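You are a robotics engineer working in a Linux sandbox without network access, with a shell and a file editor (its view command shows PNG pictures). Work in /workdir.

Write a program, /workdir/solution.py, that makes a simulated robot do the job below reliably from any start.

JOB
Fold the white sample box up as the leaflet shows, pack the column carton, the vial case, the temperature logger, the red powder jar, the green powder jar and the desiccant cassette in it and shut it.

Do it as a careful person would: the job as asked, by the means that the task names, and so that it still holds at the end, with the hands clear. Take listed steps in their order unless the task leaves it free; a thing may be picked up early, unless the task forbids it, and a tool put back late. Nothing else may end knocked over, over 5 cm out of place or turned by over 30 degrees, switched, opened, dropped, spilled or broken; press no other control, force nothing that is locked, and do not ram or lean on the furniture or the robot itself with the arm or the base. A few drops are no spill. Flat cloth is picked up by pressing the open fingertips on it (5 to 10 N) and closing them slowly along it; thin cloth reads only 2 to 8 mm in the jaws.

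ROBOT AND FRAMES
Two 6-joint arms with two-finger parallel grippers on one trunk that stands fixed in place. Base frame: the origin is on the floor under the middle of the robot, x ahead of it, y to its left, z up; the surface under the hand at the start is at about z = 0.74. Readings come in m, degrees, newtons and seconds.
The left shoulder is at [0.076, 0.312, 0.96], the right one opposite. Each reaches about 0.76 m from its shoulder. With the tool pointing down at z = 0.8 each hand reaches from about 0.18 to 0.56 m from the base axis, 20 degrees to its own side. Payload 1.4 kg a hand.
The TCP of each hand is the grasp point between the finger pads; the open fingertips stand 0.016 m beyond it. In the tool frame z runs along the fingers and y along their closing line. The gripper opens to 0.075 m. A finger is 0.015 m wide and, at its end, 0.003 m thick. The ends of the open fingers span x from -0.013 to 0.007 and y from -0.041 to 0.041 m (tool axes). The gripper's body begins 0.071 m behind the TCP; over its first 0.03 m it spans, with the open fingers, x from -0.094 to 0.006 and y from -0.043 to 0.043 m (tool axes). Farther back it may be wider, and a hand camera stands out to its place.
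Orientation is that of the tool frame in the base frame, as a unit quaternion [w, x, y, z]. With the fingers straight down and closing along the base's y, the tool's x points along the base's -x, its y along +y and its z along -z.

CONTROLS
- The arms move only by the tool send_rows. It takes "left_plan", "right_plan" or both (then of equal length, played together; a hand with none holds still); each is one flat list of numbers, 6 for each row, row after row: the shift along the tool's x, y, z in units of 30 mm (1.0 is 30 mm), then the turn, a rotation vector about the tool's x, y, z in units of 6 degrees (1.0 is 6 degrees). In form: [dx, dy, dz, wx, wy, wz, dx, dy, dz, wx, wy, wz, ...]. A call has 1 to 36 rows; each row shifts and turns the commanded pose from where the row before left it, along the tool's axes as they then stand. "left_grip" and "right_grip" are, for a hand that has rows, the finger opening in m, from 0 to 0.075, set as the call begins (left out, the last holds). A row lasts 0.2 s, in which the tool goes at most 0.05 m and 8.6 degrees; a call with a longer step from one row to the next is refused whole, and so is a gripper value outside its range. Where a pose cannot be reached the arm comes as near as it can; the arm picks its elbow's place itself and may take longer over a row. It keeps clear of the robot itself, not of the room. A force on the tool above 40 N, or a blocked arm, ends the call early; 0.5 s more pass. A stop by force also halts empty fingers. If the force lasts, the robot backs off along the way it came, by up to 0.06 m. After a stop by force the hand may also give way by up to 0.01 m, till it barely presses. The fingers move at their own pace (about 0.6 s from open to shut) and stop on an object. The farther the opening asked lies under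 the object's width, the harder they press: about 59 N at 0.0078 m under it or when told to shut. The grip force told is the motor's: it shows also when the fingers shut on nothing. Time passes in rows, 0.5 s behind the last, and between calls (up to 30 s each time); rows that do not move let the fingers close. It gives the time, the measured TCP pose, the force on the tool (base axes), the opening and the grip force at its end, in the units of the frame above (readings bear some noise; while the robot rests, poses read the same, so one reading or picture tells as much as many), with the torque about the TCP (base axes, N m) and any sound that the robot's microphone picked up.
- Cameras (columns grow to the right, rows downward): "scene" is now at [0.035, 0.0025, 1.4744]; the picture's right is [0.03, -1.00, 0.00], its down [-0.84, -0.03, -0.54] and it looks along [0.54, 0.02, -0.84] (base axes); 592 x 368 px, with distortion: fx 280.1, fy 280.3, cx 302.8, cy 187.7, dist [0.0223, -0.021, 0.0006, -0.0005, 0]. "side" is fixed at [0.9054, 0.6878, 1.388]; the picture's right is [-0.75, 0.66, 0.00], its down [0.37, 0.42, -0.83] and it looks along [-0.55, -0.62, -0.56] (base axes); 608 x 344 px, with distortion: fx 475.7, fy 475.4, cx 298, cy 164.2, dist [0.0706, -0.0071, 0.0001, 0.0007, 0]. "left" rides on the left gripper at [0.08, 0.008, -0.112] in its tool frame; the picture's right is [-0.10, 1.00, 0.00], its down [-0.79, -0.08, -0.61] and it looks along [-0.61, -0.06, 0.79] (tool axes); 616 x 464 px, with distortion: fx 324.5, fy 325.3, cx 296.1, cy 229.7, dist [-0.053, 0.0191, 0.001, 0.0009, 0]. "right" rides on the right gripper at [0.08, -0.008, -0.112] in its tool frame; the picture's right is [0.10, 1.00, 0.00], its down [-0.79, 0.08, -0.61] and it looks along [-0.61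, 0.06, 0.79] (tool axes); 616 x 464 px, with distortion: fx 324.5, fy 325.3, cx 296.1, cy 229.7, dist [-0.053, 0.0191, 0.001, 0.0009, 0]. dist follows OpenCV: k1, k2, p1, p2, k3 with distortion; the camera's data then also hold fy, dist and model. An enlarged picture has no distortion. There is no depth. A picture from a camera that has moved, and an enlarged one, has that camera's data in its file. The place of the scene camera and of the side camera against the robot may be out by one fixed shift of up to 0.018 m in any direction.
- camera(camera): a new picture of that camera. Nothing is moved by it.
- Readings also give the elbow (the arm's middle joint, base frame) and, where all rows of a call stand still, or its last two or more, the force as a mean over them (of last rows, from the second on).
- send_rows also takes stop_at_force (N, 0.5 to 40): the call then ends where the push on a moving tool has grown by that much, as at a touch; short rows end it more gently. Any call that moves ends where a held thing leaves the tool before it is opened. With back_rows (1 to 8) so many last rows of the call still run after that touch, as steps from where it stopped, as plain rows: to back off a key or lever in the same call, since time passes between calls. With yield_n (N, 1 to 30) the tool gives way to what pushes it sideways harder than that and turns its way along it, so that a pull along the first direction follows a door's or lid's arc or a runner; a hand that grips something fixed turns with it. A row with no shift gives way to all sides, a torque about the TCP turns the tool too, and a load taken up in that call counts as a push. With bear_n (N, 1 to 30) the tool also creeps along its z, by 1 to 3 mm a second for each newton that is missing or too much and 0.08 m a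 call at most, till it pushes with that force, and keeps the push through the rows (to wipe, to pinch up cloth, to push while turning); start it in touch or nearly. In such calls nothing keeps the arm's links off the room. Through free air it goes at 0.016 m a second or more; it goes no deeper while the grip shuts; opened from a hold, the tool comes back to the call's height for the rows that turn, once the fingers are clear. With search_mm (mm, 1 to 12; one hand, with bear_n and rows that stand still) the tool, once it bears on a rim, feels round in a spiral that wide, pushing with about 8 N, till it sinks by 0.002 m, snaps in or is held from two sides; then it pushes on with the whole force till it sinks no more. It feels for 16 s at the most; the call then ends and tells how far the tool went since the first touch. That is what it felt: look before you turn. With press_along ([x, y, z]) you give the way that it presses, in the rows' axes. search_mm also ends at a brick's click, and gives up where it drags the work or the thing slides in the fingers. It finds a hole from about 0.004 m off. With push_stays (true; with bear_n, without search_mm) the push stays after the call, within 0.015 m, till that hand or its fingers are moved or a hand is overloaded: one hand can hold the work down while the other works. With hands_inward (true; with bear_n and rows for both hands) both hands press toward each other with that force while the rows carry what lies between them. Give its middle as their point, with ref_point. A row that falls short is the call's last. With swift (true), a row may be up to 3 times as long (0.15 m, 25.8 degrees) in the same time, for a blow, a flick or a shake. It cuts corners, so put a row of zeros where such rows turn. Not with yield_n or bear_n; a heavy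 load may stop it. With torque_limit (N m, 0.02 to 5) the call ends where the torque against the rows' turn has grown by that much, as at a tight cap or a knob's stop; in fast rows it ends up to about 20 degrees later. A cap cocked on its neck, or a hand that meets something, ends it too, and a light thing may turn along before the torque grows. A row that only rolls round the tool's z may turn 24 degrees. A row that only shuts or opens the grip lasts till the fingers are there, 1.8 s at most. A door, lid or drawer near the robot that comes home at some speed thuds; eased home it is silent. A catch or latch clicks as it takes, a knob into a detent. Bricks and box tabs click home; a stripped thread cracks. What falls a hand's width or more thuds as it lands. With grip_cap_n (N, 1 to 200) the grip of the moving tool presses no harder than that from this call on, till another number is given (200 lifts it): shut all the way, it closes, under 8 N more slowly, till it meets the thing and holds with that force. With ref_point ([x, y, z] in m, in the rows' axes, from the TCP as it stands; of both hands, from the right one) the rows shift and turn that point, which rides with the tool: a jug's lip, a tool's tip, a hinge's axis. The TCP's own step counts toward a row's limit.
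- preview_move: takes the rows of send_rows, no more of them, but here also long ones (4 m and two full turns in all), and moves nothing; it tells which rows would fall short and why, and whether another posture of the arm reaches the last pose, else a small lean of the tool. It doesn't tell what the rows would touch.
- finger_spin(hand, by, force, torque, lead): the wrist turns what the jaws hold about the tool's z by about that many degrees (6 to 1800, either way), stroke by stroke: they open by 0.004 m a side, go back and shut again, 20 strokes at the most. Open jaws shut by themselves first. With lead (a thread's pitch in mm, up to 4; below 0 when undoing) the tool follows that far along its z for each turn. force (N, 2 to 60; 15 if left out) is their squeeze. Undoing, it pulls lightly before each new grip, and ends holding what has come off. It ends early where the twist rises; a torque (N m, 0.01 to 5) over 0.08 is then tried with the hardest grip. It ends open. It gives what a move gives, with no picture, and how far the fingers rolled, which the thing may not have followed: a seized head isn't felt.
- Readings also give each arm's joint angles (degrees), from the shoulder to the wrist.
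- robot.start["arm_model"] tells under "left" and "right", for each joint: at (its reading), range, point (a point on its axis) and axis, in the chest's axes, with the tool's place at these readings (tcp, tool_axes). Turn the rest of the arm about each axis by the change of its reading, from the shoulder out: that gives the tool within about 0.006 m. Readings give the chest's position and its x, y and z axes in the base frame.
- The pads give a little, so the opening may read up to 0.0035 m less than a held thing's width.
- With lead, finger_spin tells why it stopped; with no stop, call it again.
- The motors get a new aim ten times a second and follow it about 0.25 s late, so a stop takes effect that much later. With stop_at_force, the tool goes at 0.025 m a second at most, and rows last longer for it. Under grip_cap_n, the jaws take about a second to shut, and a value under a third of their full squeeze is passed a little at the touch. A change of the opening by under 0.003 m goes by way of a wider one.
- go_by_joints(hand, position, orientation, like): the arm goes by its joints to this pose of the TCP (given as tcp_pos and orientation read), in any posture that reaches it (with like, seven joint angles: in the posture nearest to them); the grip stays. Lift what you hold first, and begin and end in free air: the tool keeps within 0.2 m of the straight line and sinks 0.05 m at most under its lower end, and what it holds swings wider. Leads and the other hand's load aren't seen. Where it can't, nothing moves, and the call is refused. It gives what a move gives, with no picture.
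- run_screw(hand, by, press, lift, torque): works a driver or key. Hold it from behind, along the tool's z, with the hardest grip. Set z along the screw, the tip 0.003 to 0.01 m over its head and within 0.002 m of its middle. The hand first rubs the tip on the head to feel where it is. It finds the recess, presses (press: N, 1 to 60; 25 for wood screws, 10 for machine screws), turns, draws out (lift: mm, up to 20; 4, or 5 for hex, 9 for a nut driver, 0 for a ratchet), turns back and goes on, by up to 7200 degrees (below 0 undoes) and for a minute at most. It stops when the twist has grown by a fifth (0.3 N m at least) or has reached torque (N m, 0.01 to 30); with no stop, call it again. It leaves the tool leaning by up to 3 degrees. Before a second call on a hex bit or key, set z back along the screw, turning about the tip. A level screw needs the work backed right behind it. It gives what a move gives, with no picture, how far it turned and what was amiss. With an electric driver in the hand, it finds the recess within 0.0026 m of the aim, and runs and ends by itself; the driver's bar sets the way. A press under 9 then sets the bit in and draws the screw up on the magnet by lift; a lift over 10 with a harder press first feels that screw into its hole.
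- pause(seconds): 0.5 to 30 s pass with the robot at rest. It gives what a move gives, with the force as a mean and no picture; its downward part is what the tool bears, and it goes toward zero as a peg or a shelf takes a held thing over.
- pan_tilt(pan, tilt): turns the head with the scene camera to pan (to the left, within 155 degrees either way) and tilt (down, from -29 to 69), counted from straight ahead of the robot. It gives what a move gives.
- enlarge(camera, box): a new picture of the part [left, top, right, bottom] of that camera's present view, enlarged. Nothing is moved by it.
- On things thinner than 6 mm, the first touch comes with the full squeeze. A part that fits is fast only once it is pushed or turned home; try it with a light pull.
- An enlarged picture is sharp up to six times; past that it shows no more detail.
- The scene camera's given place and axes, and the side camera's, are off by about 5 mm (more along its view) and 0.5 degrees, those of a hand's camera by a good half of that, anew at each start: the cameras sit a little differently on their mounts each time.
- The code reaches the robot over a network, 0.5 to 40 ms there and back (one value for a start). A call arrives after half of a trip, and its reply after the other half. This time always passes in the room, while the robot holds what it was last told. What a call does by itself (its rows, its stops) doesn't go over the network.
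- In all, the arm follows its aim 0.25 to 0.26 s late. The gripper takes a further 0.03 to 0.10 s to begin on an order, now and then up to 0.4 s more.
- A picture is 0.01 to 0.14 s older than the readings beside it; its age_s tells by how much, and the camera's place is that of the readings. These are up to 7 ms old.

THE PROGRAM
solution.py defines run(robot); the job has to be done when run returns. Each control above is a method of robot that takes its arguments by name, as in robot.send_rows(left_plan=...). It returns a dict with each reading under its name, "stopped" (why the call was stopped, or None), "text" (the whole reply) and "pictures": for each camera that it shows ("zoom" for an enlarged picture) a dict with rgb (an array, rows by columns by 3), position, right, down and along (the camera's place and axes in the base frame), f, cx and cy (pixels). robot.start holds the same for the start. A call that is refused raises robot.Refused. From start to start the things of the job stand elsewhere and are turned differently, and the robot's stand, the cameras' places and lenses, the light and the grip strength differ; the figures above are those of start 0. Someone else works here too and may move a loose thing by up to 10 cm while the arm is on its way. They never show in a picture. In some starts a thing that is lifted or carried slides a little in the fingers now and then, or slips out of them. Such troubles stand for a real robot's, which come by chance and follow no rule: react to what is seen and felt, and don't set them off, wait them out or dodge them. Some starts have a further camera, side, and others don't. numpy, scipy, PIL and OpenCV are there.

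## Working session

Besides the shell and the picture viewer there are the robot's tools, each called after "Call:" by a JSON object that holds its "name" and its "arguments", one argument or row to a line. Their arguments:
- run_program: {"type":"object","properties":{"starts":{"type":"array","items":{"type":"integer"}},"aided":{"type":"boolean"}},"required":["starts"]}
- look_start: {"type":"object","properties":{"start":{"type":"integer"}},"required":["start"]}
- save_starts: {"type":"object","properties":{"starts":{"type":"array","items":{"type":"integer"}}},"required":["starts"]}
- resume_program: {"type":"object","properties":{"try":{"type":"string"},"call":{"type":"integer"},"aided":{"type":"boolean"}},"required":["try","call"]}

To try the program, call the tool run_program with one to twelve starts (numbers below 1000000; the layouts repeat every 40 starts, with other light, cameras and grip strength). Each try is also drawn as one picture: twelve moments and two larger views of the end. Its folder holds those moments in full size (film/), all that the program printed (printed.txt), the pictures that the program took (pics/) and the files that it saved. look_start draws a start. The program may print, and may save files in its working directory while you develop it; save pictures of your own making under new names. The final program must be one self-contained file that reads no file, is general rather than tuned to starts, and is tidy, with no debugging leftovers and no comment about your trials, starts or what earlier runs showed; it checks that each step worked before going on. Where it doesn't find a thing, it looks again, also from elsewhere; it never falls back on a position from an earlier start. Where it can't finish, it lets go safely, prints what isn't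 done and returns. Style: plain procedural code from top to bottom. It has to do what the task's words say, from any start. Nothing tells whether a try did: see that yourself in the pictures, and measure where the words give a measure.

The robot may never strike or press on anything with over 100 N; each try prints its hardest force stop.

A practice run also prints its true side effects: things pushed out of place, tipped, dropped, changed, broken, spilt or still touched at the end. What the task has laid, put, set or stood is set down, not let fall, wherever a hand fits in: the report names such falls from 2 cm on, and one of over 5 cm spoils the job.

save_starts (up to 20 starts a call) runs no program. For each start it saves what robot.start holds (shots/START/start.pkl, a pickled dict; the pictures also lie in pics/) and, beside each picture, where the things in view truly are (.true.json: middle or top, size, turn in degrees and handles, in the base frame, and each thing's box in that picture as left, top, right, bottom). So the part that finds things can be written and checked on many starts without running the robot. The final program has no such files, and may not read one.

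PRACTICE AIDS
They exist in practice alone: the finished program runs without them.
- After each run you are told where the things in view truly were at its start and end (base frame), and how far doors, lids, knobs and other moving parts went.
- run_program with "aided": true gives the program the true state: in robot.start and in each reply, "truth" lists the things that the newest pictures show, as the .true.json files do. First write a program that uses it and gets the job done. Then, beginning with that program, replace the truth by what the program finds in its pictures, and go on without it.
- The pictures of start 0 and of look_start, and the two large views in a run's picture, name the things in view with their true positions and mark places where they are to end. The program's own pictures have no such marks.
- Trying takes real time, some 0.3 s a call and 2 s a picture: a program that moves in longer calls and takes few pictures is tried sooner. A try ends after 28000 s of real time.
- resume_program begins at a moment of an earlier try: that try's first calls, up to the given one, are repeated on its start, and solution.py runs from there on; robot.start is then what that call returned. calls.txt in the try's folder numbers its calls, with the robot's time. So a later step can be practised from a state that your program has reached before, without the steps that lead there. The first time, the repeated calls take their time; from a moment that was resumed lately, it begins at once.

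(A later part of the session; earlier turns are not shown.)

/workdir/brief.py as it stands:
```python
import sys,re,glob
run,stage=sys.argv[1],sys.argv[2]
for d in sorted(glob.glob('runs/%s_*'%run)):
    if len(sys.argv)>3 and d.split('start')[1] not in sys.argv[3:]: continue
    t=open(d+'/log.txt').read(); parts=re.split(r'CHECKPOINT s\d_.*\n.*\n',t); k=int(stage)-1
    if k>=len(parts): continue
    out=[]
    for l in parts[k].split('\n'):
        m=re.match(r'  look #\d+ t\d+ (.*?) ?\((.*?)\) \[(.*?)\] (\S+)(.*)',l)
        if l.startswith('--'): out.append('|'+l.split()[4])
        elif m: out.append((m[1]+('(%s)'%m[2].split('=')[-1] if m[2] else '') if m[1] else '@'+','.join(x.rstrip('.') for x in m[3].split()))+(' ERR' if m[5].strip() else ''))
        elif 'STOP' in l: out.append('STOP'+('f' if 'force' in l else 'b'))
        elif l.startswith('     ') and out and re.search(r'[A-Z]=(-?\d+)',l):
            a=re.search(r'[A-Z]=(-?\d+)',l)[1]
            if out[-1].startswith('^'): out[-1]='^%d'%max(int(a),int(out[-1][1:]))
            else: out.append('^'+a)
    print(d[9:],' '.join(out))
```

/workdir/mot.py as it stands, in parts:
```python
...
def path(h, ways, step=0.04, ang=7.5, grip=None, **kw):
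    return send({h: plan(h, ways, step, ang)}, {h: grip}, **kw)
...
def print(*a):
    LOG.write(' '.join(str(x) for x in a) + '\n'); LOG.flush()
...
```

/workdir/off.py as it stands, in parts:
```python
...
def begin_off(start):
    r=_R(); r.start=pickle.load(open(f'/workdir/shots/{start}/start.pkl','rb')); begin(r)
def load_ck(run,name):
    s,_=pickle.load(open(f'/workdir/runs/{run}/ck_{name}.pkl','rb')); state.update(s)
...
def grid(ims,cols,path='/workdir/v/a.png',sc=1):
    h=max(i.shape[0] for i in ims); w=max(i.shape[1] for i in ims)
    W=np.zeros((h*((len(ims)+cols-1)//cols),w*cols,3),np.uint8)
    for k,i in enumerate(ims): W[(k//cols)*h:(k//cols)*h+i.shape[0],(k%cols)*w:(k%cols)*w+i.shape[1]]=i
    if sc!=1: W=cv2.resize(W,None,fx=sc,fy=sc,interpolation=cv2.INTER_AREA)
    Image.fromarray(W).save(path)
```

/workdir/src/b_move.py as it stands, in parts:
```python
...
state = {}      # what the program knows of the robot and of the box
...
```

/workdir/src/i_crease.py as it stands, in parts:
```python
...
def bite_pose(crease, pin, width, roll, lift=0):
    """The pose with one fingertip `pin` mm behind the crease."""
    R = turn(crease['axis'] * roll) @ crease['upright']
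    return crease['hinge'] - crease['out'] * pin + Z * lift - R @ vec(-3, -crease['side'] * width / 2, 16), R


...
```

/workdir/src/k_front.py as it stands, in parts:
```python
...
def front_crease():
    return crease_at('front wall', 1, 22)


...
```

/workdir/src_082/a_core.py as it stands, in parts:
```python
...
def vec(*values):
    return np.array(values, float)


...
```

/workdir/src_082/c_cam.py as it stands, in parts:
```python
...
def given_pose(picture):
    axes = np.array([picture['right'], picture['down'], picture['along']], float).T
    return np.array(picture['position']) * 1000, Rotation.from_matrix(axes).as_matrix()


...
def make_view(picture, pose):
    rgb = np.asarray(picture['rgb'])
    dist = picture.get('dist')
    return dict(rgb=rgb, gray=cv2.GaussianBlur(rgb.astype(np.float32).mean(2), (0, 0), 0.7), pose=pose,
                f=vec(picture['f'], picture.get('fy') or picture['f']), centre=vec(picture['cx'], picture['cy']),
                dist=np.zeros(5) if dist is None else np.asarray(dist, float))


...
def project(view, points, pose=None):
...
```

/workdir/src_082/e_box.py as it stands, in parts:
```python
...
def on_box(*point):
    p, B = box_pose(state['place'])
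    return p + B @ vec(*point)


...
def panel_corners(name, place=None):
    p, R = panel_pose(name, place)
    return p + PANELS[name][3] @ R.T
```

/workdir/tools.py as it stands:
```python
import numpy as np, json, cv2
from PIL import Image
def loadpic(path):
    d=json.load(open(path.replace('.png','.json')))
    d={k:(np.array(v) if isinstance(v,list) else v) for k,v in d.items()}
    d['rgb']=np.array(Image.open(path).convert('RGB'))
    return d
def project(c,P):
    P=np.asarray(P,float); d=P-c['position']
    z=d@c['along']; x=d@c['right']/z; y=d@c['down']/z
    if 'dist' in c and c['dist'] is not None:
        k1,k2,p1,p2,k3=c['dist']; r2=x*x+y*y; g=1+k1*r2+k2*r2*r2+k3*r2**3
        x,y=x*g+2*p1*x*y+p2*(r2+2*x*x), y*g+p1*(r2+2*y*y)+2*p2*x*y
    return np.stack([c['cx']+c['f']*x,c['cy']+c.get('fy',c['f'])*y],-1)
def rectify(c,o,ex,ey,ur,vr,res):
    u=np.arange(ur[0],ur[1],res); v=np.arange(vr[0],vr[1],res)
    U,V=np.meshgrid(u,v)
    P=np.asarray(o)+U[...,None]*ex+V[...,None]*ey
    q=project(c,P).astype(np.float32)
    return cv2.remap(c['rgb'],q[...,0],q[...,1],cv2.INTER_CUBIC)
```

```bash
cd /workdir && ls runs/083_start*/looks/p*side.png | head -40 | tr '\n' ' '; python3 - <<'EOF'
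from off import *
fs=['runs/083_start17/looks/p0302_side.png','runs/083_start17/looks/p0303_scene.png','runs/083_start17/looks/p0348_side.png','runs/083_start17/looks/p0349_scene.png']
grid([np.array(Image.open(f).convert('RGB')) for f in fs if os.path.exists(f)],2)
EOF
for s in 1 3 4 5 6 8 9 11 12 15; do echo S$s; grep -m1 -A5 "upright" runs/083_start$s/log.txt | cut -c1-110 | grep -v "peek"; done
```

```text
runs/083_start1/looks/p0328_side.png runs/083_start1/looks/p0376_side.png runs/083_start1/looks/p0412_side.png runs/083_start1/looks/p0477_side.png runs/083_start1/looks/p0501_side.png runs/083_start1/looks/p0525_side.png runs/083_start11/looks/p0329_side.png runs/083_start11/looks/p0374_side.png runs/083_start11/looks/p0410_side.png runs/083_start11/looks/p0457_side.png runs/083_start11/looks/p0501_side.png runs/083_start12/looks/p0304_side.png runs/083_start12/looks/p0341_side.png runs/083_start12/looks/p0365_side.png runs/083_start12/looks/p0410_side.png runs/083_start12/looks/p0434_side.png runs/083_start12/looks/p0460_side.png runs/083_start12/looks/p0517_side.png runs/083_start15/looks/p0383_side.png runs/083_start15/looks/p0431_side.png runs/083_start15/looks/p0475_side.png runs/083_start15/looks/p0520_side.png runs/083_start15/looks/p0566_side.png runs/083_start17/looks/p0302_side.png runs/083_start17/looks/p0348_side.png runs/083_start17/looks/p0394_side.png runs/083_start17/looks/p0419_side.png runs/083_start17/looks/p0455_side.png runs/083_start17/looks/p0479_side.png runs/083_start17/looks/p0511_side.png runs/083_start17/looks/p0536_side.png runs/083_start3/looks/p0455_side.png runs/083_start3/looks/p0491_side.png runs/083_start3/looks/p0516_side.png runs/083_start3/looks/p0552_side.png runs/083_start3/looks/p0578_side.png runs/083_start3/looks/p0604_side.png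 runs/083_start3/looks/p0641_side.png runs/083_start3/looks/p0668_side.png runs/083_start4/looks/p0371_side.png S1
#319 upright d36.8 o58.6 r34.5 g0 F=87 T=17 I=52 nS=83 fS=76 nFE=89 fFE=91 [-1.  1.  0.]
#324 goal 57,61 at 61,65 roll27 F [ 1. -3. -6.] o46 g0 F=90 T=16 I=56 nS=83 fS=76 nFE=91 fFE=96 [-1.  0.  0.]
#325 goal 57,53 at 59,62 roll28 F [  1.  -3. -11.] o46 g1 F=92 T=15 I=63 nS=83 fS=77 nFE=101 fFE=98 [0. 0. 0.]
#326 goal 60,43 at 58,59 roll30 F [  1.  -1. -15.] o47 g2 F=92 T=15 I=68 nS=83 fS=77 nFE=104 fFE=99 [0. 0. 0.]
#327 goal 65,36 at 60,57 roll31 F [  2.   0. -16.] o47 g4 F=91 T=15 I=73 nS=83 fS=78 nFE=93 fFE=98 [0. 0. 0.]
S3
#445 upright d29.5 o52.6 r34.0 g0 F=91 T=1 I=65 nS=83 fS=80 nFE=92 fFE=91 [1. 4. 0.]
#450 goal 57,61 at 61,59 roll27 F [ 0. -1. -4.] o46 g0 F=91 T=5 I=85 nS=83 fS=80 nFE=94 fFE=92 [1. 2. 0.]
#451 goal 57,53 at 61,52 roll27 F [ 0. -1. -7.] o46 g2 F=91 T=7 I=95 nS=83 fS=80 nFE=94 fFE=92 [1. 2. 0.]
#452 goal 60,43 at 63,49 roll28 F [  1.   0. -11.] o46 g2 F=91 T=8 I=101 nS=83 fS=81 nFE=92 fFE=91 [1. 2. 0.]
#453 goal 65,36 at 64,48 roll30 F [  2.   2. -14.] o47 g4 F=91 T=9 I=102 nS=83 fS=81 nFE=92 fFE=91 [1. 2. 0.]
#454 goal 72,30 at 63,49 roll26 F [  1.   4. -14.] o47 g3 F=90 T=8 I=103 nS=83 fS=81 nFE=91 fFE=91 [1. 2. 0.]
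S4
#361 upright d33.3 o54.3 r32.7 g0 F=88 T=10 I=57 nS=80 fS=80 nFE=89 fFE=89 [0. 2. 0.]
#366 goal 57,61 at 62,59 roll27 F [ 1. -3. -5.] o46 g0 F=89 T=14 I=79 nS=80 fS=80 nFE=90 fFE=90 [0. 2. 0.]
#367 goal 57,53 at 60,54 roll28 F [ 1. -2. -8.] o46 g1 F=91 T=15 I=90 nS=80 fS=80 nFE=92 fFE=92 [0. 2. 0.]
#368 goal 60,43 at 61,52 roll29 F [  2.  -0. -13.] o46 g2 F=91 T=15 I=93 nS=81 fS=81 nFE=92 fFE=92 [0. 2. 0.]
#369 goal 65,36 at 64,50 roll30 F [  3.   1. -15.] o47 g4 F=89 T=16 I=97 nS=81 fS=81 nFE=90 fFE=90 [0. 2. 0.]
#370 goal 72,30 at 64,50 roll25 F [  2.   3. -15.] o47 g4 F=89 T=16 I=98 nS=82 fS=81 nFE=89 fFE=89 [0. 2. 0.]
S5
#337 upright d33.9 o53.4 r32.5 g0 F=90 T=7 I=62 nS=84 fS=81 nFE=90 fFE=90 [-0.  0.  0.]
#342 goal 57,61 at 62,59 roll27 F [ 1. -1. -4.] o46 g0 F=90 T=10 I=80 nS=84 fS=80 nFE=91 fFE=91 [-0.  0.  0.]
#343 goal 57,53 at 63,52 roll26 F [ 1. -1. -7.] o46 g1 F=91 T=12 I=94 nS=84 fS=80 nFE=91 fFE=91 [-0.  0.  0.]
#344 goal 60,43 at 62,50 roll28 F [  0.   1. -10.] o46 g3 F=90 T=12 I=98 nS=84 fS=81 nFE=91 fFE=91 [1. 0. 0.]
#345 goal 65,36 at 64,48 roll29 F [  1.   3. -13.] o47 g4 F=89 T=13 I=102 nS=84 fS=81 nFE=90 fFE=89 [1. 0. 0.]
#346 goal 72,30 at 64,48 roll25 F [  1.   4. -14.] o47 g3 F=89 T=14 I=103 nS=84 fS=82 nFE=90 fFE=89 [1. 0. 0.]
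S6
#365 upright d37.8 o58.0 r33.6 g0 F=89 T=12 I=59 nS=82 fS=79 nFE=90 fFE=90 [ 1.  0. -0.]
#370 goal 57,61 at 62,63 roll27 F [ 1. -3. -5.] o46 g0 F=90 T=12 I=67 nS=82 fS=77 nFE=91 fFE=92 [ 1.  0. -0.]
#371 goal 57,53 at 61,59 roll28 F [  0.  -2. -10.] o46 g1 F=91 T=11 I=79 nS=82 fS=78 nFE=91 fFE=92 [ 1. -1.  1
#372 goal 60,43 at 61,57 roll29 F [  1.  -1. -14.] o46 g2 F=91 T=12 I=83 nS=82 fS=79 nFE=93 fFE=92 [ 2. -1.  1
#373 goal 65,36 at 63,53 roll30 F [  1.   2. -14.] o47 g4 F=90 T=13 I=88 nS=82 fS=80 nFE=91 fFE=92 [ 2. -1.  1
S8
#311 upright d37.9 o57.7 r33.4 g0 F=90 T=10 I=60 nS=81 fS=77 nFE=90 fFE=90 [-0.  0.  0.]
#316 goal 57,61 at 63,63 roll27 F [ 1. -3. -6.] o46 g0 F=90 T=11 I=70 nS=81 fS=78 nFE=91 fFE=92 [-0. -1.  0.]
#317 goal 57,53 at 63,59 roll27 F [ 0. -2. -9.] o46 g1 F=91 T=11 I=80 nS=81 fS=78 nFE=92 fFE=92 [-0. -1.  0.]
#318 goal 60,43 at 63,56 roll28 F [  0.  -0. -12.] o46 g2 F=91 T=12 I=85 nS=81 fS=79 nFE=93 fFE=92 [ 1. -1.  0
#319 goal 65,36 at 65,53 roll30 F [  0.   2. -13.] o47 g3 F=90 T=13 I=92 nS=81 fS=80 nFE=91 fFE=91 [ 1. -1.  0
S9
#338 upright d26.7 o49.8 r33.9 g0 F=88 T=10 I=56 nS=84 fS=76 nFE=89 fFE=90 [-1.  2. -0.]
#345 goal 57,61 at 59,65 roll28 F [ 0. -2. -4.] o46 g1 F=89 T=10 I=67 nS=84 fS=77 nFE=90 fFE=92 [-1.  2. -0.]
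#346 goal 57,53 at 57,57 roll28 F [ 0. -1. -8.] o46 g1 F=90 T=11 I=79 nS=84 fS=78 nFE=90 fFE=93 [-1.  2. -0.]
#347 goal 60,43 at 58,56 roll30 F [  0.   1. -12.] o46 g3 F=90 T=11 I=82 nS=84 fS=78 nFE=90 fFE=93 [-1.  2. -0
#348 goal 65,36 at 60,54 roll31 F [  1.   3. -14.] o46 g4 F=90 T=11 I=87 nS=84 fS=79 nFE=90 fFE=91 [-1.  2. -0
S11
#320 upright d32.3 o54.2 r34.3 g0 F=90 T=3 I=65 nS=83 fS=76 nFE=90 fFE=92 [ 0.  0. -0.]
#325 goal 57,61 at 64,62 roll27 F [ 1. -3. -5.] o46 g0 F=91 T=5 I=75 nS=83 fS=77 nFE=91 fFE=93 [ 0.  0. -0.]
#326 goal 57,53 at 63,59 roll27 F [  1.  -3. -10.] o46 g0 F=91 T=5 I=81 nS=83 fS=77 nFE=97 fFE=94 [ 0.  0. -0.
#327 goal 60,43 at 64,57 roll28 F [  1.  -2. -15.] o46 g2 F=91 T=5 I=84 nS=83 fS=78 nFE=98 fFE=94 [ 0.  0. -0.
#328 goal 65,36 at 63,56 roll30 F [  1.  -0. -17.] o46 g3 F=91 T=6 I=86 nS=83 fS=78 nFE=98 fFE=94 [ 0.  0. -0.
S12
#293 upright d34.3 o56.6 r34.6 g0 F=88 T=13 I=57 nS=84 fS=76 nFE=89 fFE=90 [-0. -0.  0.]
#300 goal 57,61 at 61,63 roll27 F [ 0. -3. -6.] o46 g0 F=89 T=13 I=68 nS=84 fS=77 nFE=90 fFE=92 [-0. -0.  0.]
#301 goal 57,53 at 60,55 roll28 F [ 0. -1. -9.] o46 g1 F=91 T=17 I=82 nS=84 fS=80 nFE=91 fFE=94 [-0. -1.  0.]
#302 goal 60,43 at 60,53 roll29 F [  0.   1. -12.] o46 g3 F=91 T=16 I=87 nS=84 fS=80 nFE=96 fFE=94 [-0. -1.  0
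  #303 STOP row 7 (left hand): the arm was blocked (hand on something o of 7
#303 goal 65,36 at 55,56 roll32 F [0. 0. 0.] o46 g1 F=79 T=18 I=86 nS=84 fS=81 nFE=88 fFE=87 [ 2. -4.  0.]
S15
#374 upright d34.3 o55.1 r34.0 g0 F=90 T=8 I=62 nS=82 fS=76 nFE=90 fFE=94 [0. 0. 0.]
#379 goal 57,61 at 62,63 roll27 F [ 1. -3. -6.] o46 g0 F=91 T=9 I=69 nS=82 fS=76 nFE=95 fFE=96 [ 0. -1.  0.]
#380 goal 57,53 at 61,59 roll27 F [  0.  -2. -10.] o46 g1 F=92 T=9 I=76 nS=82 fS=78 nFE=102 fFE=97 [ 0. -1.  0
#381 goal 60,43 at 61,58 roll29 F [  0.  -0. -13.] o46 g2 F=92 T=9 I=80 nS=82 fS=78 nFE=102 fFE=98 [ 0. -1.  0
#382 goal 65,36 at 63,56 roll30 F [  1.   2. -16.] o47 g3 F=92 T=9 I=82 nS=81 fS=79 nFE=100 fFE=97 [ 0. -1.  0
```

View /workdir/v/a.png

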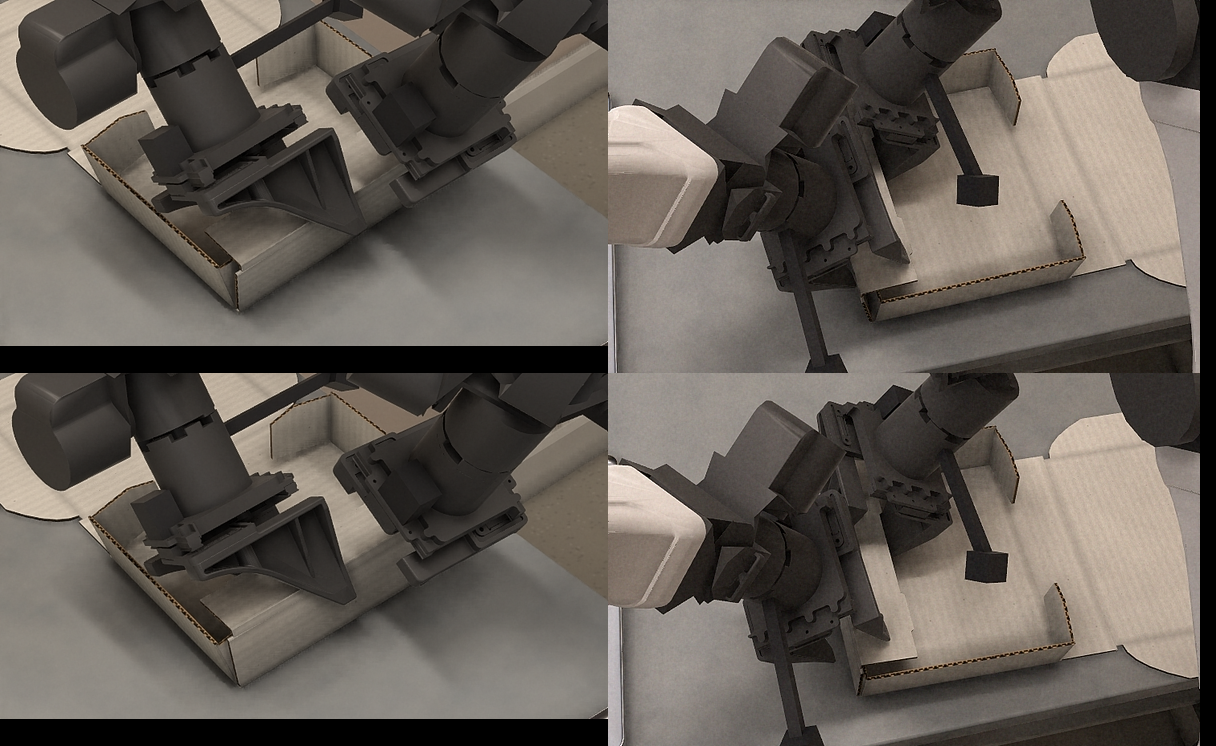

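```bash
cd /workdir && for s in 11 12; do sed -n '/-- front wall/,$p' runs/083_start$s/log.txt | cut -c1-120 | grep -v "CHECK\|shifted" | head -34; echo; done; python3 - <<'EOF'
from off import *
fs=['runs/083_start11/looks/p0329_side.png','runs/083_start12/looks/p0304_side.png']
grid([np.array(Image.open(f).convert('RGB'))[60:330,20:480] for f in fs if os.path.exists(f)],2,sc=1.6)
EOF
```

```text
-- front wall side 1 a0 room 30 P25
  #259 STOP row 4 (right hand): the held thing left the tool; the comma of 5
     stop d1 o52 r-2 f1 g0 F=1 b-10
  look #263 t569 F=1 () [ 368. -194.   10.] 0.34 
-- front wall side 1 a1 room 32 P22
     firm d1 o50 r-3 f25 g13 F=0 b-5
     roll d3 o50 r15 f25 g11 F=18 b-5
     roll d4 o50 r34 f29 g10 F=36 b-6
  look #276 t594 F=18 () [ 372. -208.   10.] 0.35 
     roll d15 o60 r15 f24 g11 F=37 b-2
     roll d12 o50 r33 f28 g10 F=50 b-10
#284 stand d11.6 o49.7 r33.3 g10 F=50 T=7 I=70 nS=86 fS=85 nFE=84 fFE=84 [  4. -10.   1.]
  look #289 t623 F=28 T=1 I=67 () [ 376. -221.   10.] 0.36 
     roll d19 o58 r16 f21 g9 F=51 b-1
     roll d18 o45 r33 f25 g0 F=81 b-4
#297 stand d18.6 o48.6 r33.7 g0 F=76 T=4 I=65 nS=85 fS=78 nFE=88 fFE=86 [ 1. -4. -0.]
  look #302 t656 F=44 T=2 I=67 () [ 377. -225.   10.] 0.35 
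  make room -22 [ 392. -200.    0.] 10
  look #310 t678  () [ 392. -200.    0.] 0.34 
     roll d33 o55 r15 f23 g0 F=75 b-1
     roll d33 o54 r34 f27 g0 F=90 b-1
#318 stand d33.4 o54.2 r34.3 g0 F=90 T=3 I=65 nS=83 fS=76 nFE=90 fFE=92 [ 0. -1. -0.]
  look #319 t694  () [ 392. -201.    0.] 0.40 
#319 glance 55.4 d32.3 o54.2 r34.3 g0 F=90 T=3 I=65 nS=83 fS=76 nFE=90 fFE=92 [ 0.  0. -0.]
#320 upright d32.3 o54.2 r34.3 g0 F=90 T=3 I=65 nS=83 fS=76 nFE=90 fFE=92 [ 0.  0. -0.]
#325 goal 57,61 at 64,62 roll27 F [ 1. -3. -5.] o46 g0 F=91 T=5 I=75 nS=83 fS=77 nFE=91 fFE=93 [ 0.  0. -0.]
#326 goal 57,53 at 63,59 roll27 F [  1.  -3. -10.] o46 g0 F=91 T=5 I=81 nS=83 fS=77 nFE=97 fFE=94 [ 0.  0. -0.]
#327 goal 60,43 at 64,57 roll28 F [  1.  -2. -15.] o46 g2 F=91 T=5 I=84 nS=83 fS=78 nFE=98 fFE=94 [ 0.  0. -0.]
#328 goal 65,36 at 63,56 roll30 F [  1.  -0. -17.] o46 g3 F=91 T=6 I=86 nS=83 fS=78 nFE=98 fFE=94 [ 0.  0. -0.]
  peek #328 hem
  look #335 t722 F=52 T=5 I=67 () [ 392. -203.    0.] 0.36 
     roll d38 o74 r16 f23 g11 F=76 b-1
  #342 STOP row 9 (right hand): the held thing left the tool; the comma of 10
     stop d27 o60 r33 f2 g0 F=53 b-13

-- front wall side 1 a0 room 29 P25
     firm d6 o51 r-3 f25 g13 F=1 b-8
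     roll d7 o50 r16 f27 g14 F=19 b-8
     roll d7 o50 r35 f28 g12 F=37 b-8
  look #250 t536 F=18 () [ 366. -225.    1.] 0.33 
     roll d19 o64 r15 f23 g9 F=40 b0
     roll d14 o49 r34 f26 g8 F=52 b-12
#257 stand d13.8 o49.2 r34.0 g8 F=52 T=17 I=58 nS=86 fS=84 nFE=85 fFE=84 [  2. -12.   1.]
  look #262 t563 F=28 T=28 I=39 () [ 368. -239.    2.] 0.33 
     roll d19 o52 r15 f20 g8 F=59 b-1
     roll d19 o45 r33 f27 g0 F=82 b-1
#270 stand d18.9 o45.2 r33.0 g0 F=82 T=13 I=47 nS=85 fS=80 nFE=88 fFE=88 [ 0. -2.  0.]
  look #275 t595 F=48 T=1 I=62 () [ 368. -242.    2.] 0.32 
  make room -14 [ 392. -200.    0.] 5
  look #284 t618  () [ 389. -204.   -1.] 0.31 
     roll d37 o57 r15 f23 g0 F=73 b-3
     roll d37 o57 r35 f24 g0 F=88 b-3
#292 stand d36.8 o56.6 r34.6 g0 F=88 T=13 I=57 nS=84 fS=76 nFE=89 fFE=90 [ 1. -3. -0.]
  look #293 t634  () [ 390. -207.   -1.] 0.32 
#293 glance 57.2 d34.3 o56.6 r34.6 g0 F=88 T=13 I=57 nS=84 fS=76 nFE=89 fFE=90 [-0. -0.  0.]
#293 upright d34.3 o56.6 r34.6 g0 F=88 T=13 I=57 nS=84 fS=76 nFE=89 fFE=90 [-0. -0.  0.]
#300 goal 57,61 at 61,63 roll27 F [ 0. -3. -6.] o46 g0 F=89 T=13 I=68 nS=84 fS=77 nFE=90 fFE=92 [-0. -0.  0.]
#301 goal 57,53 at 60,55 roll28 F [ 0. -1. -9.] o46 g1 F=91 T=17 I=82 nS=84 fS=80 nFE=91 fFE=94 [-0. -1.  0.]
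#302 goal 60,43 at 60,53 roll29 F [  0.   1. -12.] o46 g3 F=91 T=16 I=87 nS=84 fS=80 nFE=96 fFE=94 [-0. -1.  0.]
  #303 STOP row 7 (left hand): the arm was blocked (hand on something o of 7
#303 goal 65,36 at 55,56 roll32 F [0. 0. 0.] o46 g1 F=79 T=18 I=86 nS=84 fS=81 nFE=88 fFE=87 [ 2. -4.  0.]
  peek #303 hem
  look #311 t662 F=52 T=27 I=42 () [ 390. -224.   -3.] 0.35 
  make room -5 [ 392. -200.    0.] 5
  look #320 t684  () [ 392. -204.   -1.] 0.35 
     roll d38 o56 r15 f22 g0 F=78 b-0
     roll d38 o56 r34 f24 g0 F=92 b-0
#328 stand d38.0 o55.9 r33.9 g0 F=92 T=13 I=58 nS=83 fS=78 nFE=103 fFE=96 [ 0. -0.  0.]
  look #329 t700  () [ 392. -204.   -1.] 0.30 
```

View /workdir/v/a.png

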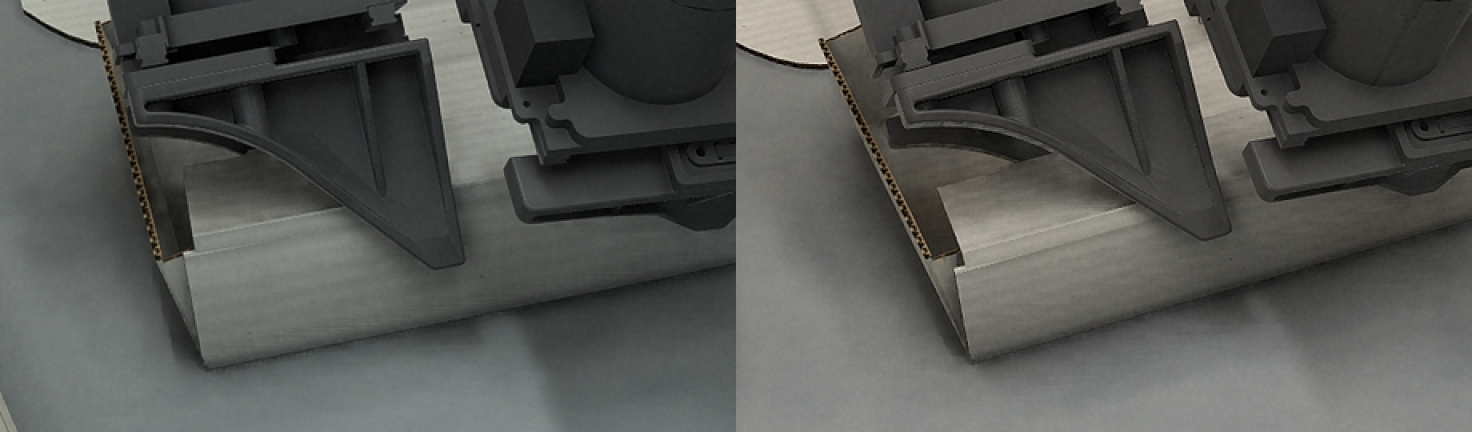

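```bash
cd /workdir; grep -l "click" runs/*/log.txt | tr '\n' ' '; ls -d runs/* | tail -45 | tr '\n' ' '
```

```text
runs/067_start17/log.txt runs/082_start2/log.txt runs/059_start17 runs/060_start17 runs/061_start17 runs/062_start17 runs/063_start17 runs/064_start17 runs/065_start17 runs/066_start17 runs/067_start17 runs/068_start17 runs/069_start17 runs/070_start17 runs/071_start17 runs/072_start17 runs/073_start17 runs/074_start17 runs/075_start17 runs/076_start17 runs/077_start17 runs/078_start17 runs/079_start17 runs/080_start17 runs/081_start17 runs/081_start2 runs/081_start4 runs/082_start0 runs/082_start11 runs/082_start12 runs/082_start15 runs/082_start17 runs/082_start2 runs/082_start4 runs/082_start7 runs/083_start0 runs/083_start1 runs/083_start11 runs/083_start12 runs/083_start15 runs/083_start17 runs/083_start3 runs/083_start4 runs/083_start5 runs/083_start6 runs/083_start8 runs/083_start9 
```

```bash
cd /workdir && python3 brief.py 083 5 | sed 's/ ERR//g' | cut -c1-330; grep -h "TROUBLE" runs/083*/log.txt | cut -c1-70 | sort | uniq -c; grep -h "real" runs/083_start17/log.txt
```

```text
start0 |1 nW=76 nW=76 @390,-234,-2 @444,-54,-4
start1 |-1 ^47 nW=21(22) |-1 ^78 nW=36(38) |-1 ^131 nW=78(75) |-1 ^160 nW=96(94) |1 ^29 fW=13(14) |1 ^56 fW=38(36) |1 ^121 fW=69(69) |1 ^157 fW=93(92) |-1 ^54 LF=24(26) |-1 ^132 LF=74(75)
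start11 |-1 ^53 nW=24(25) |-1 ^128 nW=76(73) |-1 ^161 nW=96(95) |1 ^26 fW=13(13) |1 ^53 fW=29(31) |1 ^118 fW=66(67) |1 ^151 fW=88(88) |1 ^162 fW=96(96) |-1 ^51 LF=21(24) |-1 ^134 LF=76(76)
start12 |-1 ^3 nW=3(3) |-1 ^48 nW=22(22) |-1 ^76 nW=40(41) |-1 ^132 nW=76(75) |-1 ^161 nW=96(95) |1 ^22 fW=8 |1 ^47 fW=25(22) |1 ^116 fW=67(66) |1 ^140 fW=82(82) |1 ^162 fW=96(95) |-1 ^52 LF=25(25) |-1 ^133 LF=74(76)
start15 @442,-173,-0 |1 ^24 nW=14(14) @393,-200,-0 |-1 ^66 nW=34(35) |-1 ^128 nW=74(73) |-1 ^160 nW=96(94) |1 ^29 fW=24(23) |1 ^123 fW=69(70) |1 ^157 fW=92(92) |-1 ^52 LF=21(25) |-1 ^131 LF=74(75)
start17 @401,-176,-0 |1 ^48 nW=21(22) |1 ^124 nW=71(71) |1 ^159 nW=94(94) |1 ^27 fW=14(15) |1 ^54 fW=42(34) |1 ^122 fW=71(71) |1 ^156 fW=92(91) |-1 ^27 LF=15(14) |-1 ^132 LF=72(75)
start3 
start4 @381,-256,-24 |1 STOPb nW=-8(0) |-1 nW=-14(0) |1 nW=-14(0) |-1 nW=-14(0) |1 nW=-18(0) |-1 nW=-14(0) |-1 nW=-14(0) |1 nW=-18(0) |-1 nW=-14(0) |-1
start5 @370,-120,7 |1 ^48 nW=20(22) |1 ^120 nW=67(68) |1 ^157 nW=92(92) |1 ^27 fW=20(19) |1 ^106 fW=62(59) |1 ^138 fW=81(80) |1 ^161 fW=96(95) |-1 ^54 LF=25(26) |-1 ^134 LF=73(76)
start6 @419,-148,7 |1 ^46 nW=20(21) @392,-144,0 |1 ^69 nW=36(37) |1 ^122 nW=69(69) |1 ^74 STOPf ^71 nW=69(69) |-1 ^158 nW=93(92) |1 ^25 STOPf ^13 fW=14(13) |1 ^49 fW=40(33) |1 ^127 fW=74(73) |1 ^157 fW=93(92) |-1 ^52 LF=24(25) |-1 ^134 LF=73(77)
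start8 @404,-178,-1 |1 ^25 nW=20(20) |1 ^73 nW=38(39) |1 ^128 nW=73(73) |1 ^159 nW=94(93) |1 ^29 STOPf ^15 fW=15 |1 ^58 fW=42(37) |1 ^120 fW=70(70) |1 ^156 fW=93(92) |-1 ^55 LF=28(27) |-1 ^132 LF=73(75)
start9 @403,-204,-9 |1 ^43 nW=19(19) |1 ^72 nW=37(38) |1 ^125 nW=74(71) |1 ^160 nW=95(94) |1 ^28 fW=24(23) |1 ^124 fW=70(71) |1 ^158 fW=93(93) |-1 ^51 LF=25(24) |-1 ^133 LF=74(76)
      8 TROUBLE again the box was lost from view
      7 TROUBLE the box was lost from view  box [342.   4.  -2.] tilt 37 
      1 TROUBLE the box was lost from view nS~77 fS=86 nFE~85 fFE~85 nBE=86 fB
      1 TROUBLE the inner wall would not lock nS=76 fS~76 nFE~84 fFE~85 nBE=85
      1 TROUBLE the inner wall would not lock nS=77 fS~75 nFE~85 fFE~85 nBE=85
      1 TROUBLE the inner wall would not lock nS=77 fS~77 nFE~85 fFE~86 nBE=85
      1 TROUBLE the inner wall would not lock nS=78 fS~76 nFE~95 fFE~98 nBE=85
      1 TROUBLE the inner wall would not lock nS=79 fS~78 nFE~92 fFE~96 nBE=86
      1 TROUBLE the inner wall would not lock nS=79 fS~78 nFE~98 fFE~98 nBE=83
      1 TROUBLE the inner wall would not lock nS=79 fS~79 nFE~84 fFE~85 nBE=85
      1 TROUBLE the inner wall would not lock nS=79 fS~79 nFE~92 fFE~93 nBE=84
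      1 TROUBLE the inner wall would not lock nS=79 fS~79 nFE~93 fFE~92 nBE=85
      1 TROUBLE the inner wall would not lock nS=80 fS~76 nFE~86 fFE~85 nBE=84
      1 TROUBLE the inner wall would not lock nS=80 fS~78 nFE~85 fFE~86 nBE=85
   real 149 cpu 13
   real 650 cpu 32
   real 932 cpu 39
   real 2525 cpu 118
   real 3055 cpu 137
   real 3229 cpu 143
```

```bash
cd /workdir && cat > t15.py <<'EOF'
exec(open('off.py').read())
begin_off(11); load_ck('083_start11',[os.path.basename(f)[3:-4] for f in sorted(glob.glob('runs/083_start11/ck_front*'))][0])
ref=np.array(Image.open('runs/083_start11/looks/p0329_side.png').convert('RGB'))
for f in glob.glob('runs/083_start11/pics/*_zoom.png'):
    im=np.array(Image.open(f).convert('RGB'))
    if im.shape==ref.shape and np.abs(im.astype(int)-ref).mean()<0.5: break
pic=loadpic(f); v=make_view(pic,given_pose(pic)); state['place']=vec(392,-201,0)
p,R=bite_pose(front_crease(),32.3,54.2,34.3)
sc=3; im=cv2.resize(v['rgb'],None,fx=sc,fy=sc,interpolation=cv2.INTER_CUBIC); im=(255*(im/255)**0.6).astype(np.uint8)
corner=project(v,on_box(103,88,0)); off=vec(147.5,289)-corner; print(off)
def px(P): return ((project(v,P)+off+0.5)*sc-0.5)
def line(a,b,col): cv2.line(im,tuple(px(a).astype(int).tolist()),tuple(px(b).astype(int).tolist()),col,1)
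y=27.1
for x in range(-100,11,10): line(p+R@vec(x,y,16),p+R@vec(x,y,-84),(255,0,0) if x%50==0 else (255,255,0))
for z in range(16,-85,-10): line(p+R@vec(-100,y,z),p+R@vec(10,y,z),(255,0,0) if (z-16)%50==0 else (255,255,0))
A={**state['angles'],'far wall':78,'front wall':91}; state['angles']=A
for n in ('far wall','front wall'):
    c=panel_corners(n)
    for a,b in zip(c,np.roll(c,1,0)): line(a,b,(0,255,255))
Image.fromarray(im[150:950,150:1250]).save('v/a.png')
EOF
python3 t15.py
```

```text
[  6.4 -14.7]
```

View /workdir/v/a.png

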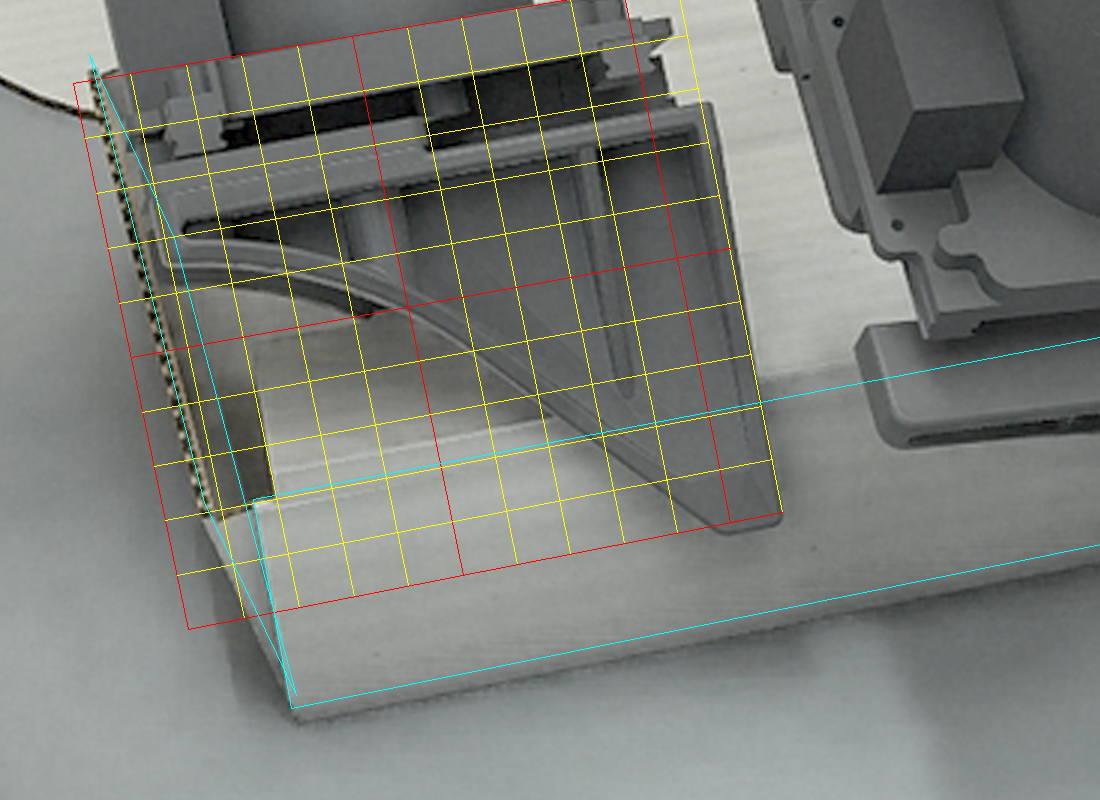

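```bash
cd /workdir && head -32 runs/083_start0/log.txt | cut -c1-150; sed -n '/CHECKPOINT s4/,$p' runs/083_start4/log.txt | head -14 | cut -c1-150; grep -A4 "nS=67 nFE=-0" runs/083_start15/log.txt | head -8| cut -c1-130
```

```text
calibrated [ 489.6 -190.9   -7.6] [ 489. -189.   -7.] 13 [6, 7]
scene [13.6  9.1  2.1  0.2  0.2  0.5] edge 300.0
CHECKPOINT s1_34 t 49.0
   real 136 cpu 11
  make room -13 [ 356.  -200.    -7.6] -4
  shifted drag
  look #41 t75  () [ 389. -194.   -7.] 0.45 
  make room -57 [ 356.  -200.    -6.7] -3
  shifted drag
  look #48 t90  () [ 364. -197.   -6.] 0.50 
  make room -83 [ 356.  -200.    -6.4] -2
  shifted drag
  look #55 t104  () [ 358. -197.   -6.] 0.49 
-- near wall side 1 a0 room -88 P25
     firm d2 o11 r-6 f1 g0 nS=0 b16
  #62 TEXT ['heard: thud']
     roll d29 o0 r9 f11 g9  b38
     roll d14 o0 r36 f19 g9  b38
  look #68 t131 nS=32 nFE=-2 nBE=8 () [ 390. -232.   -2.] -0.03 ERR [  48.  -236.5    0.4]
  look #69 t131 nS=77 nFE=-0 nBE=0 () [394. -55.  -0.] 0.06 ERR [ 52.  -59.2   1.7]
TROUBLE the box was lost from view  box [342.   4.  -2.] tilt 37 
CHECKPOINT trouble69 t 130.9
  look #70 t131  () [ 390. -232.   -2.] -0.12 ERR [  48.  -236.5    0.1]
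  look #71 t131  () [443. -54.  -4.] -0.02 ERR [101.2 -58.5  -2. ]
TROUBLE again the box was lost from view
CHECKPOINT s2_71 t 130.9
   real 326 cpu 37
  make room -49 [ 416.  -312.    -6.1] 5
  shifted drag
  look #78 t172  () [ 403. -280.   -0.] -0.10 ERR [  60.8 -284.5    1.8]
  look #79 t172  () [ 439. -150.   -1.] -0.03 ERR [  97.  -154.     1.3]
TROUBLE the box was lost from view  box [342.   4.  -2.] tilt 37 
CHECKPOINT s4_644 t 1391.8
   real 3107 cpu 190
  make room -97 [ 380. -256.  -24.] -1
  shifted wall
  look #655 t1424  () [ 381. -256.  -24.] 0.40 
  make room -128 [ 380. -256.  -24.] -1
-- near wing side 1 a0 room -128 P25
  #656 STOP row 12 (right hand): the arm was blocked (arm near the robo of 12
  #657 TEXT ["right hand out of reach, approached as far as the arm can: row 5 (row 5: the arm would meet the robot's body; short by 0.011 m and 1.0 d
  look #660 t1438 nW=-8 (nW=0) [ 381. -256.  -24.] 0.41 
  make room -128 [ 380. -256.  -24.] -1
-- near wing side -1 a-8 room -128 P25
  #661 TEXT ["right hand out of reach, approached as far as the arm can: row 19 (row 19: the arm would meet the robot's body; short by 0.008 m and 5.0
  #662 TEXT ["right hand out of reach, approached as far as the arm can: row 1 (row 1: the arm would meet the robot's body; short by 0.016 m and 2.0 d
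  look #87 t169 nS=67 nFE=-0 nBE=0 (nS=68 nFE=0 nBE=0) [ 430. -276.   18.] 0.44 
-- near wall side 1 a67 room 7 P25
     flat 77 d41 o74 r27 f22 g0 nS=70 b-0
  #93 STOP row 2 (right hand): the force on the tool passed its limit  of 4
     stop d41 o71 r27 f1 g1 nS=68 b-1
```

```bash
cd /workdir && for s in 1 11 12 17; do echo S$s; sed -n '/CHECKPOINT s5/,$p' runs/083_start$s/log.txt | grep -v "CHECK\|real" | cut -c1-140 | head -22; done
```

```text
S1
  make room -45 [ 356. -144.    8.] 17
  shifted wall
  look #672 t1390  () [ 354. -146.    7.] 0.31 
  look #689 t1447 B=41 L=-1 (B=43 L=0) [ 354. -146.    8.] 0.29 
  look #690 t1447  () [ 354. -147.    8.] 0.29 
  spot #693 colum hand 2.3 [-1.4 -2.5  0.4] 
  grasp column carton [-82.  26.   0.   0.   0.] 51.0
  down [-0.3 -1.2  4.1] [ 1.1 -1.4 -4. ]
  look #708 t1482  () [ 345. -154.   10.] 0.29 
  spot #711 colum hand 2.3 [-0.4 -9.7  1.5] 
  grasp column carton [-83.  26.   0.   0.   0.] 24.0
  down [-0.  -0.7  0.6] [-0.1 -0.6 -1.9]
  look #725 t1510  () [ 348. -154.   10.] 0.23 
  look #726 t1510  () [ 348. -155.   10.] 0.19 
  spot #729 vial  hand 2.1 [-0.3  5.  -1.1] 
  grasp vial case [-92.  26.   0.   0.   0.] 35.0
TIMEOUT in packing
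S11
  make room -77 [ 368. -116.    0.] 14
  shifted wall
  look #656 t1376  () [ 369. -119.   -1.] 0.33 
  look #674 t1432 B=45 L=-5 (B=42 L=0) [ 369. -119.   -0.] 0.29 
  look #675 t1432  () [ 369. -119.   -0.] 0.30 
  spot #678 colum hand 2.7 [-2.  -4.2  0.7] 
  grasp column carton [-94.  26.   0.   0.   6.] 36.0
  down [15.9 -6.7 22.1] [ 0.3 -1.7 -8.9]
  look #693 t1466  () [402. -80.  -1.] -0.16 ERR [ 78.8 178.2  18.5]
  look #694 t1466  () [ 320. -256.  -19.] 0.10 
TROUBLE the box was lost from view nS~77 fS=86 nFE~85 fFE~85 nBE=86 fBE=86 F~57 T~4 I~63 B=43 nW=94 fW=96 LF=76 box [ 323. -258.  -19.] 
  look #695 t1466  () [400. -80.  -1.] -0.16 ERR [ 77.5 177.8  18.4]
  look #696 t1466  () [ 320. -256.  -19.] 0.10 
TROUBLE again the box was lost from view
TIMEOUT in shutting the lid
S12
  make room -67 [ 356. -116.    0.] 16
  shifted wall
  look #699 t1421  () [ 356. -117.   -1.] 0.26 
  #710 TEXT ['the right forearm leant on something, up to 12 N']
  #710 STOP row 8 (right hand): the force on the tool passed its limit  of 8
  look #715 t1460 B=20 L=-6 (B=16 L=-1) [ 354. -118.   -1.] 0.24 
  #719 TEXT ['the right forearm leant on something, up to 5 N']
  look #726 t1500 B=45 L=-6 (B=42 L=0) [ 355. -118.   -1.] 0.24 
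  look #727 t1500  () [ 356. -118.   -1.] 0.26 
  spot #730 colum hand 1.6 [-0.4 -0.7  0.6] 
  grasp column carton [-84.  26.   0.   0.   6.] 33.0
  down [-0.   1.   1.8] [ 0.4 -0.9 -2.9]
  look #743 t1532  () [ 344. -132.    2.] 0.21 
  look #744 t1532  () [ 344. -132.    2.] 0.16 
TIMEOUT in packing
S17
  make room -32 [ 380. -116.    0.] 14
  shifted wall
  look #676 t1410  () [ 380. -118.   -0.] 0.38 
  look #695 t1468 B=45 L=-6 (B=42 L=0) [ 380. -118.    0.] 0.35 
  look #696 t1468  () [ 380. -118.   -0.] 0.36 
  spot #699 colum hand 2.2 [-2.4 -4.2  1.4] 
  grasp column carton [-92.  26.   0.   0.   6.] 38.0
  down [-0.8 -0.1  1.3] [ 0.4 -0.6 -1.8]
  look #714 t1502  () [ 370. -125.    3.] 0.28 
  look #715 t1502  () [ 370. -125.    3.] 0.23 
TIMEOUT in packing
```

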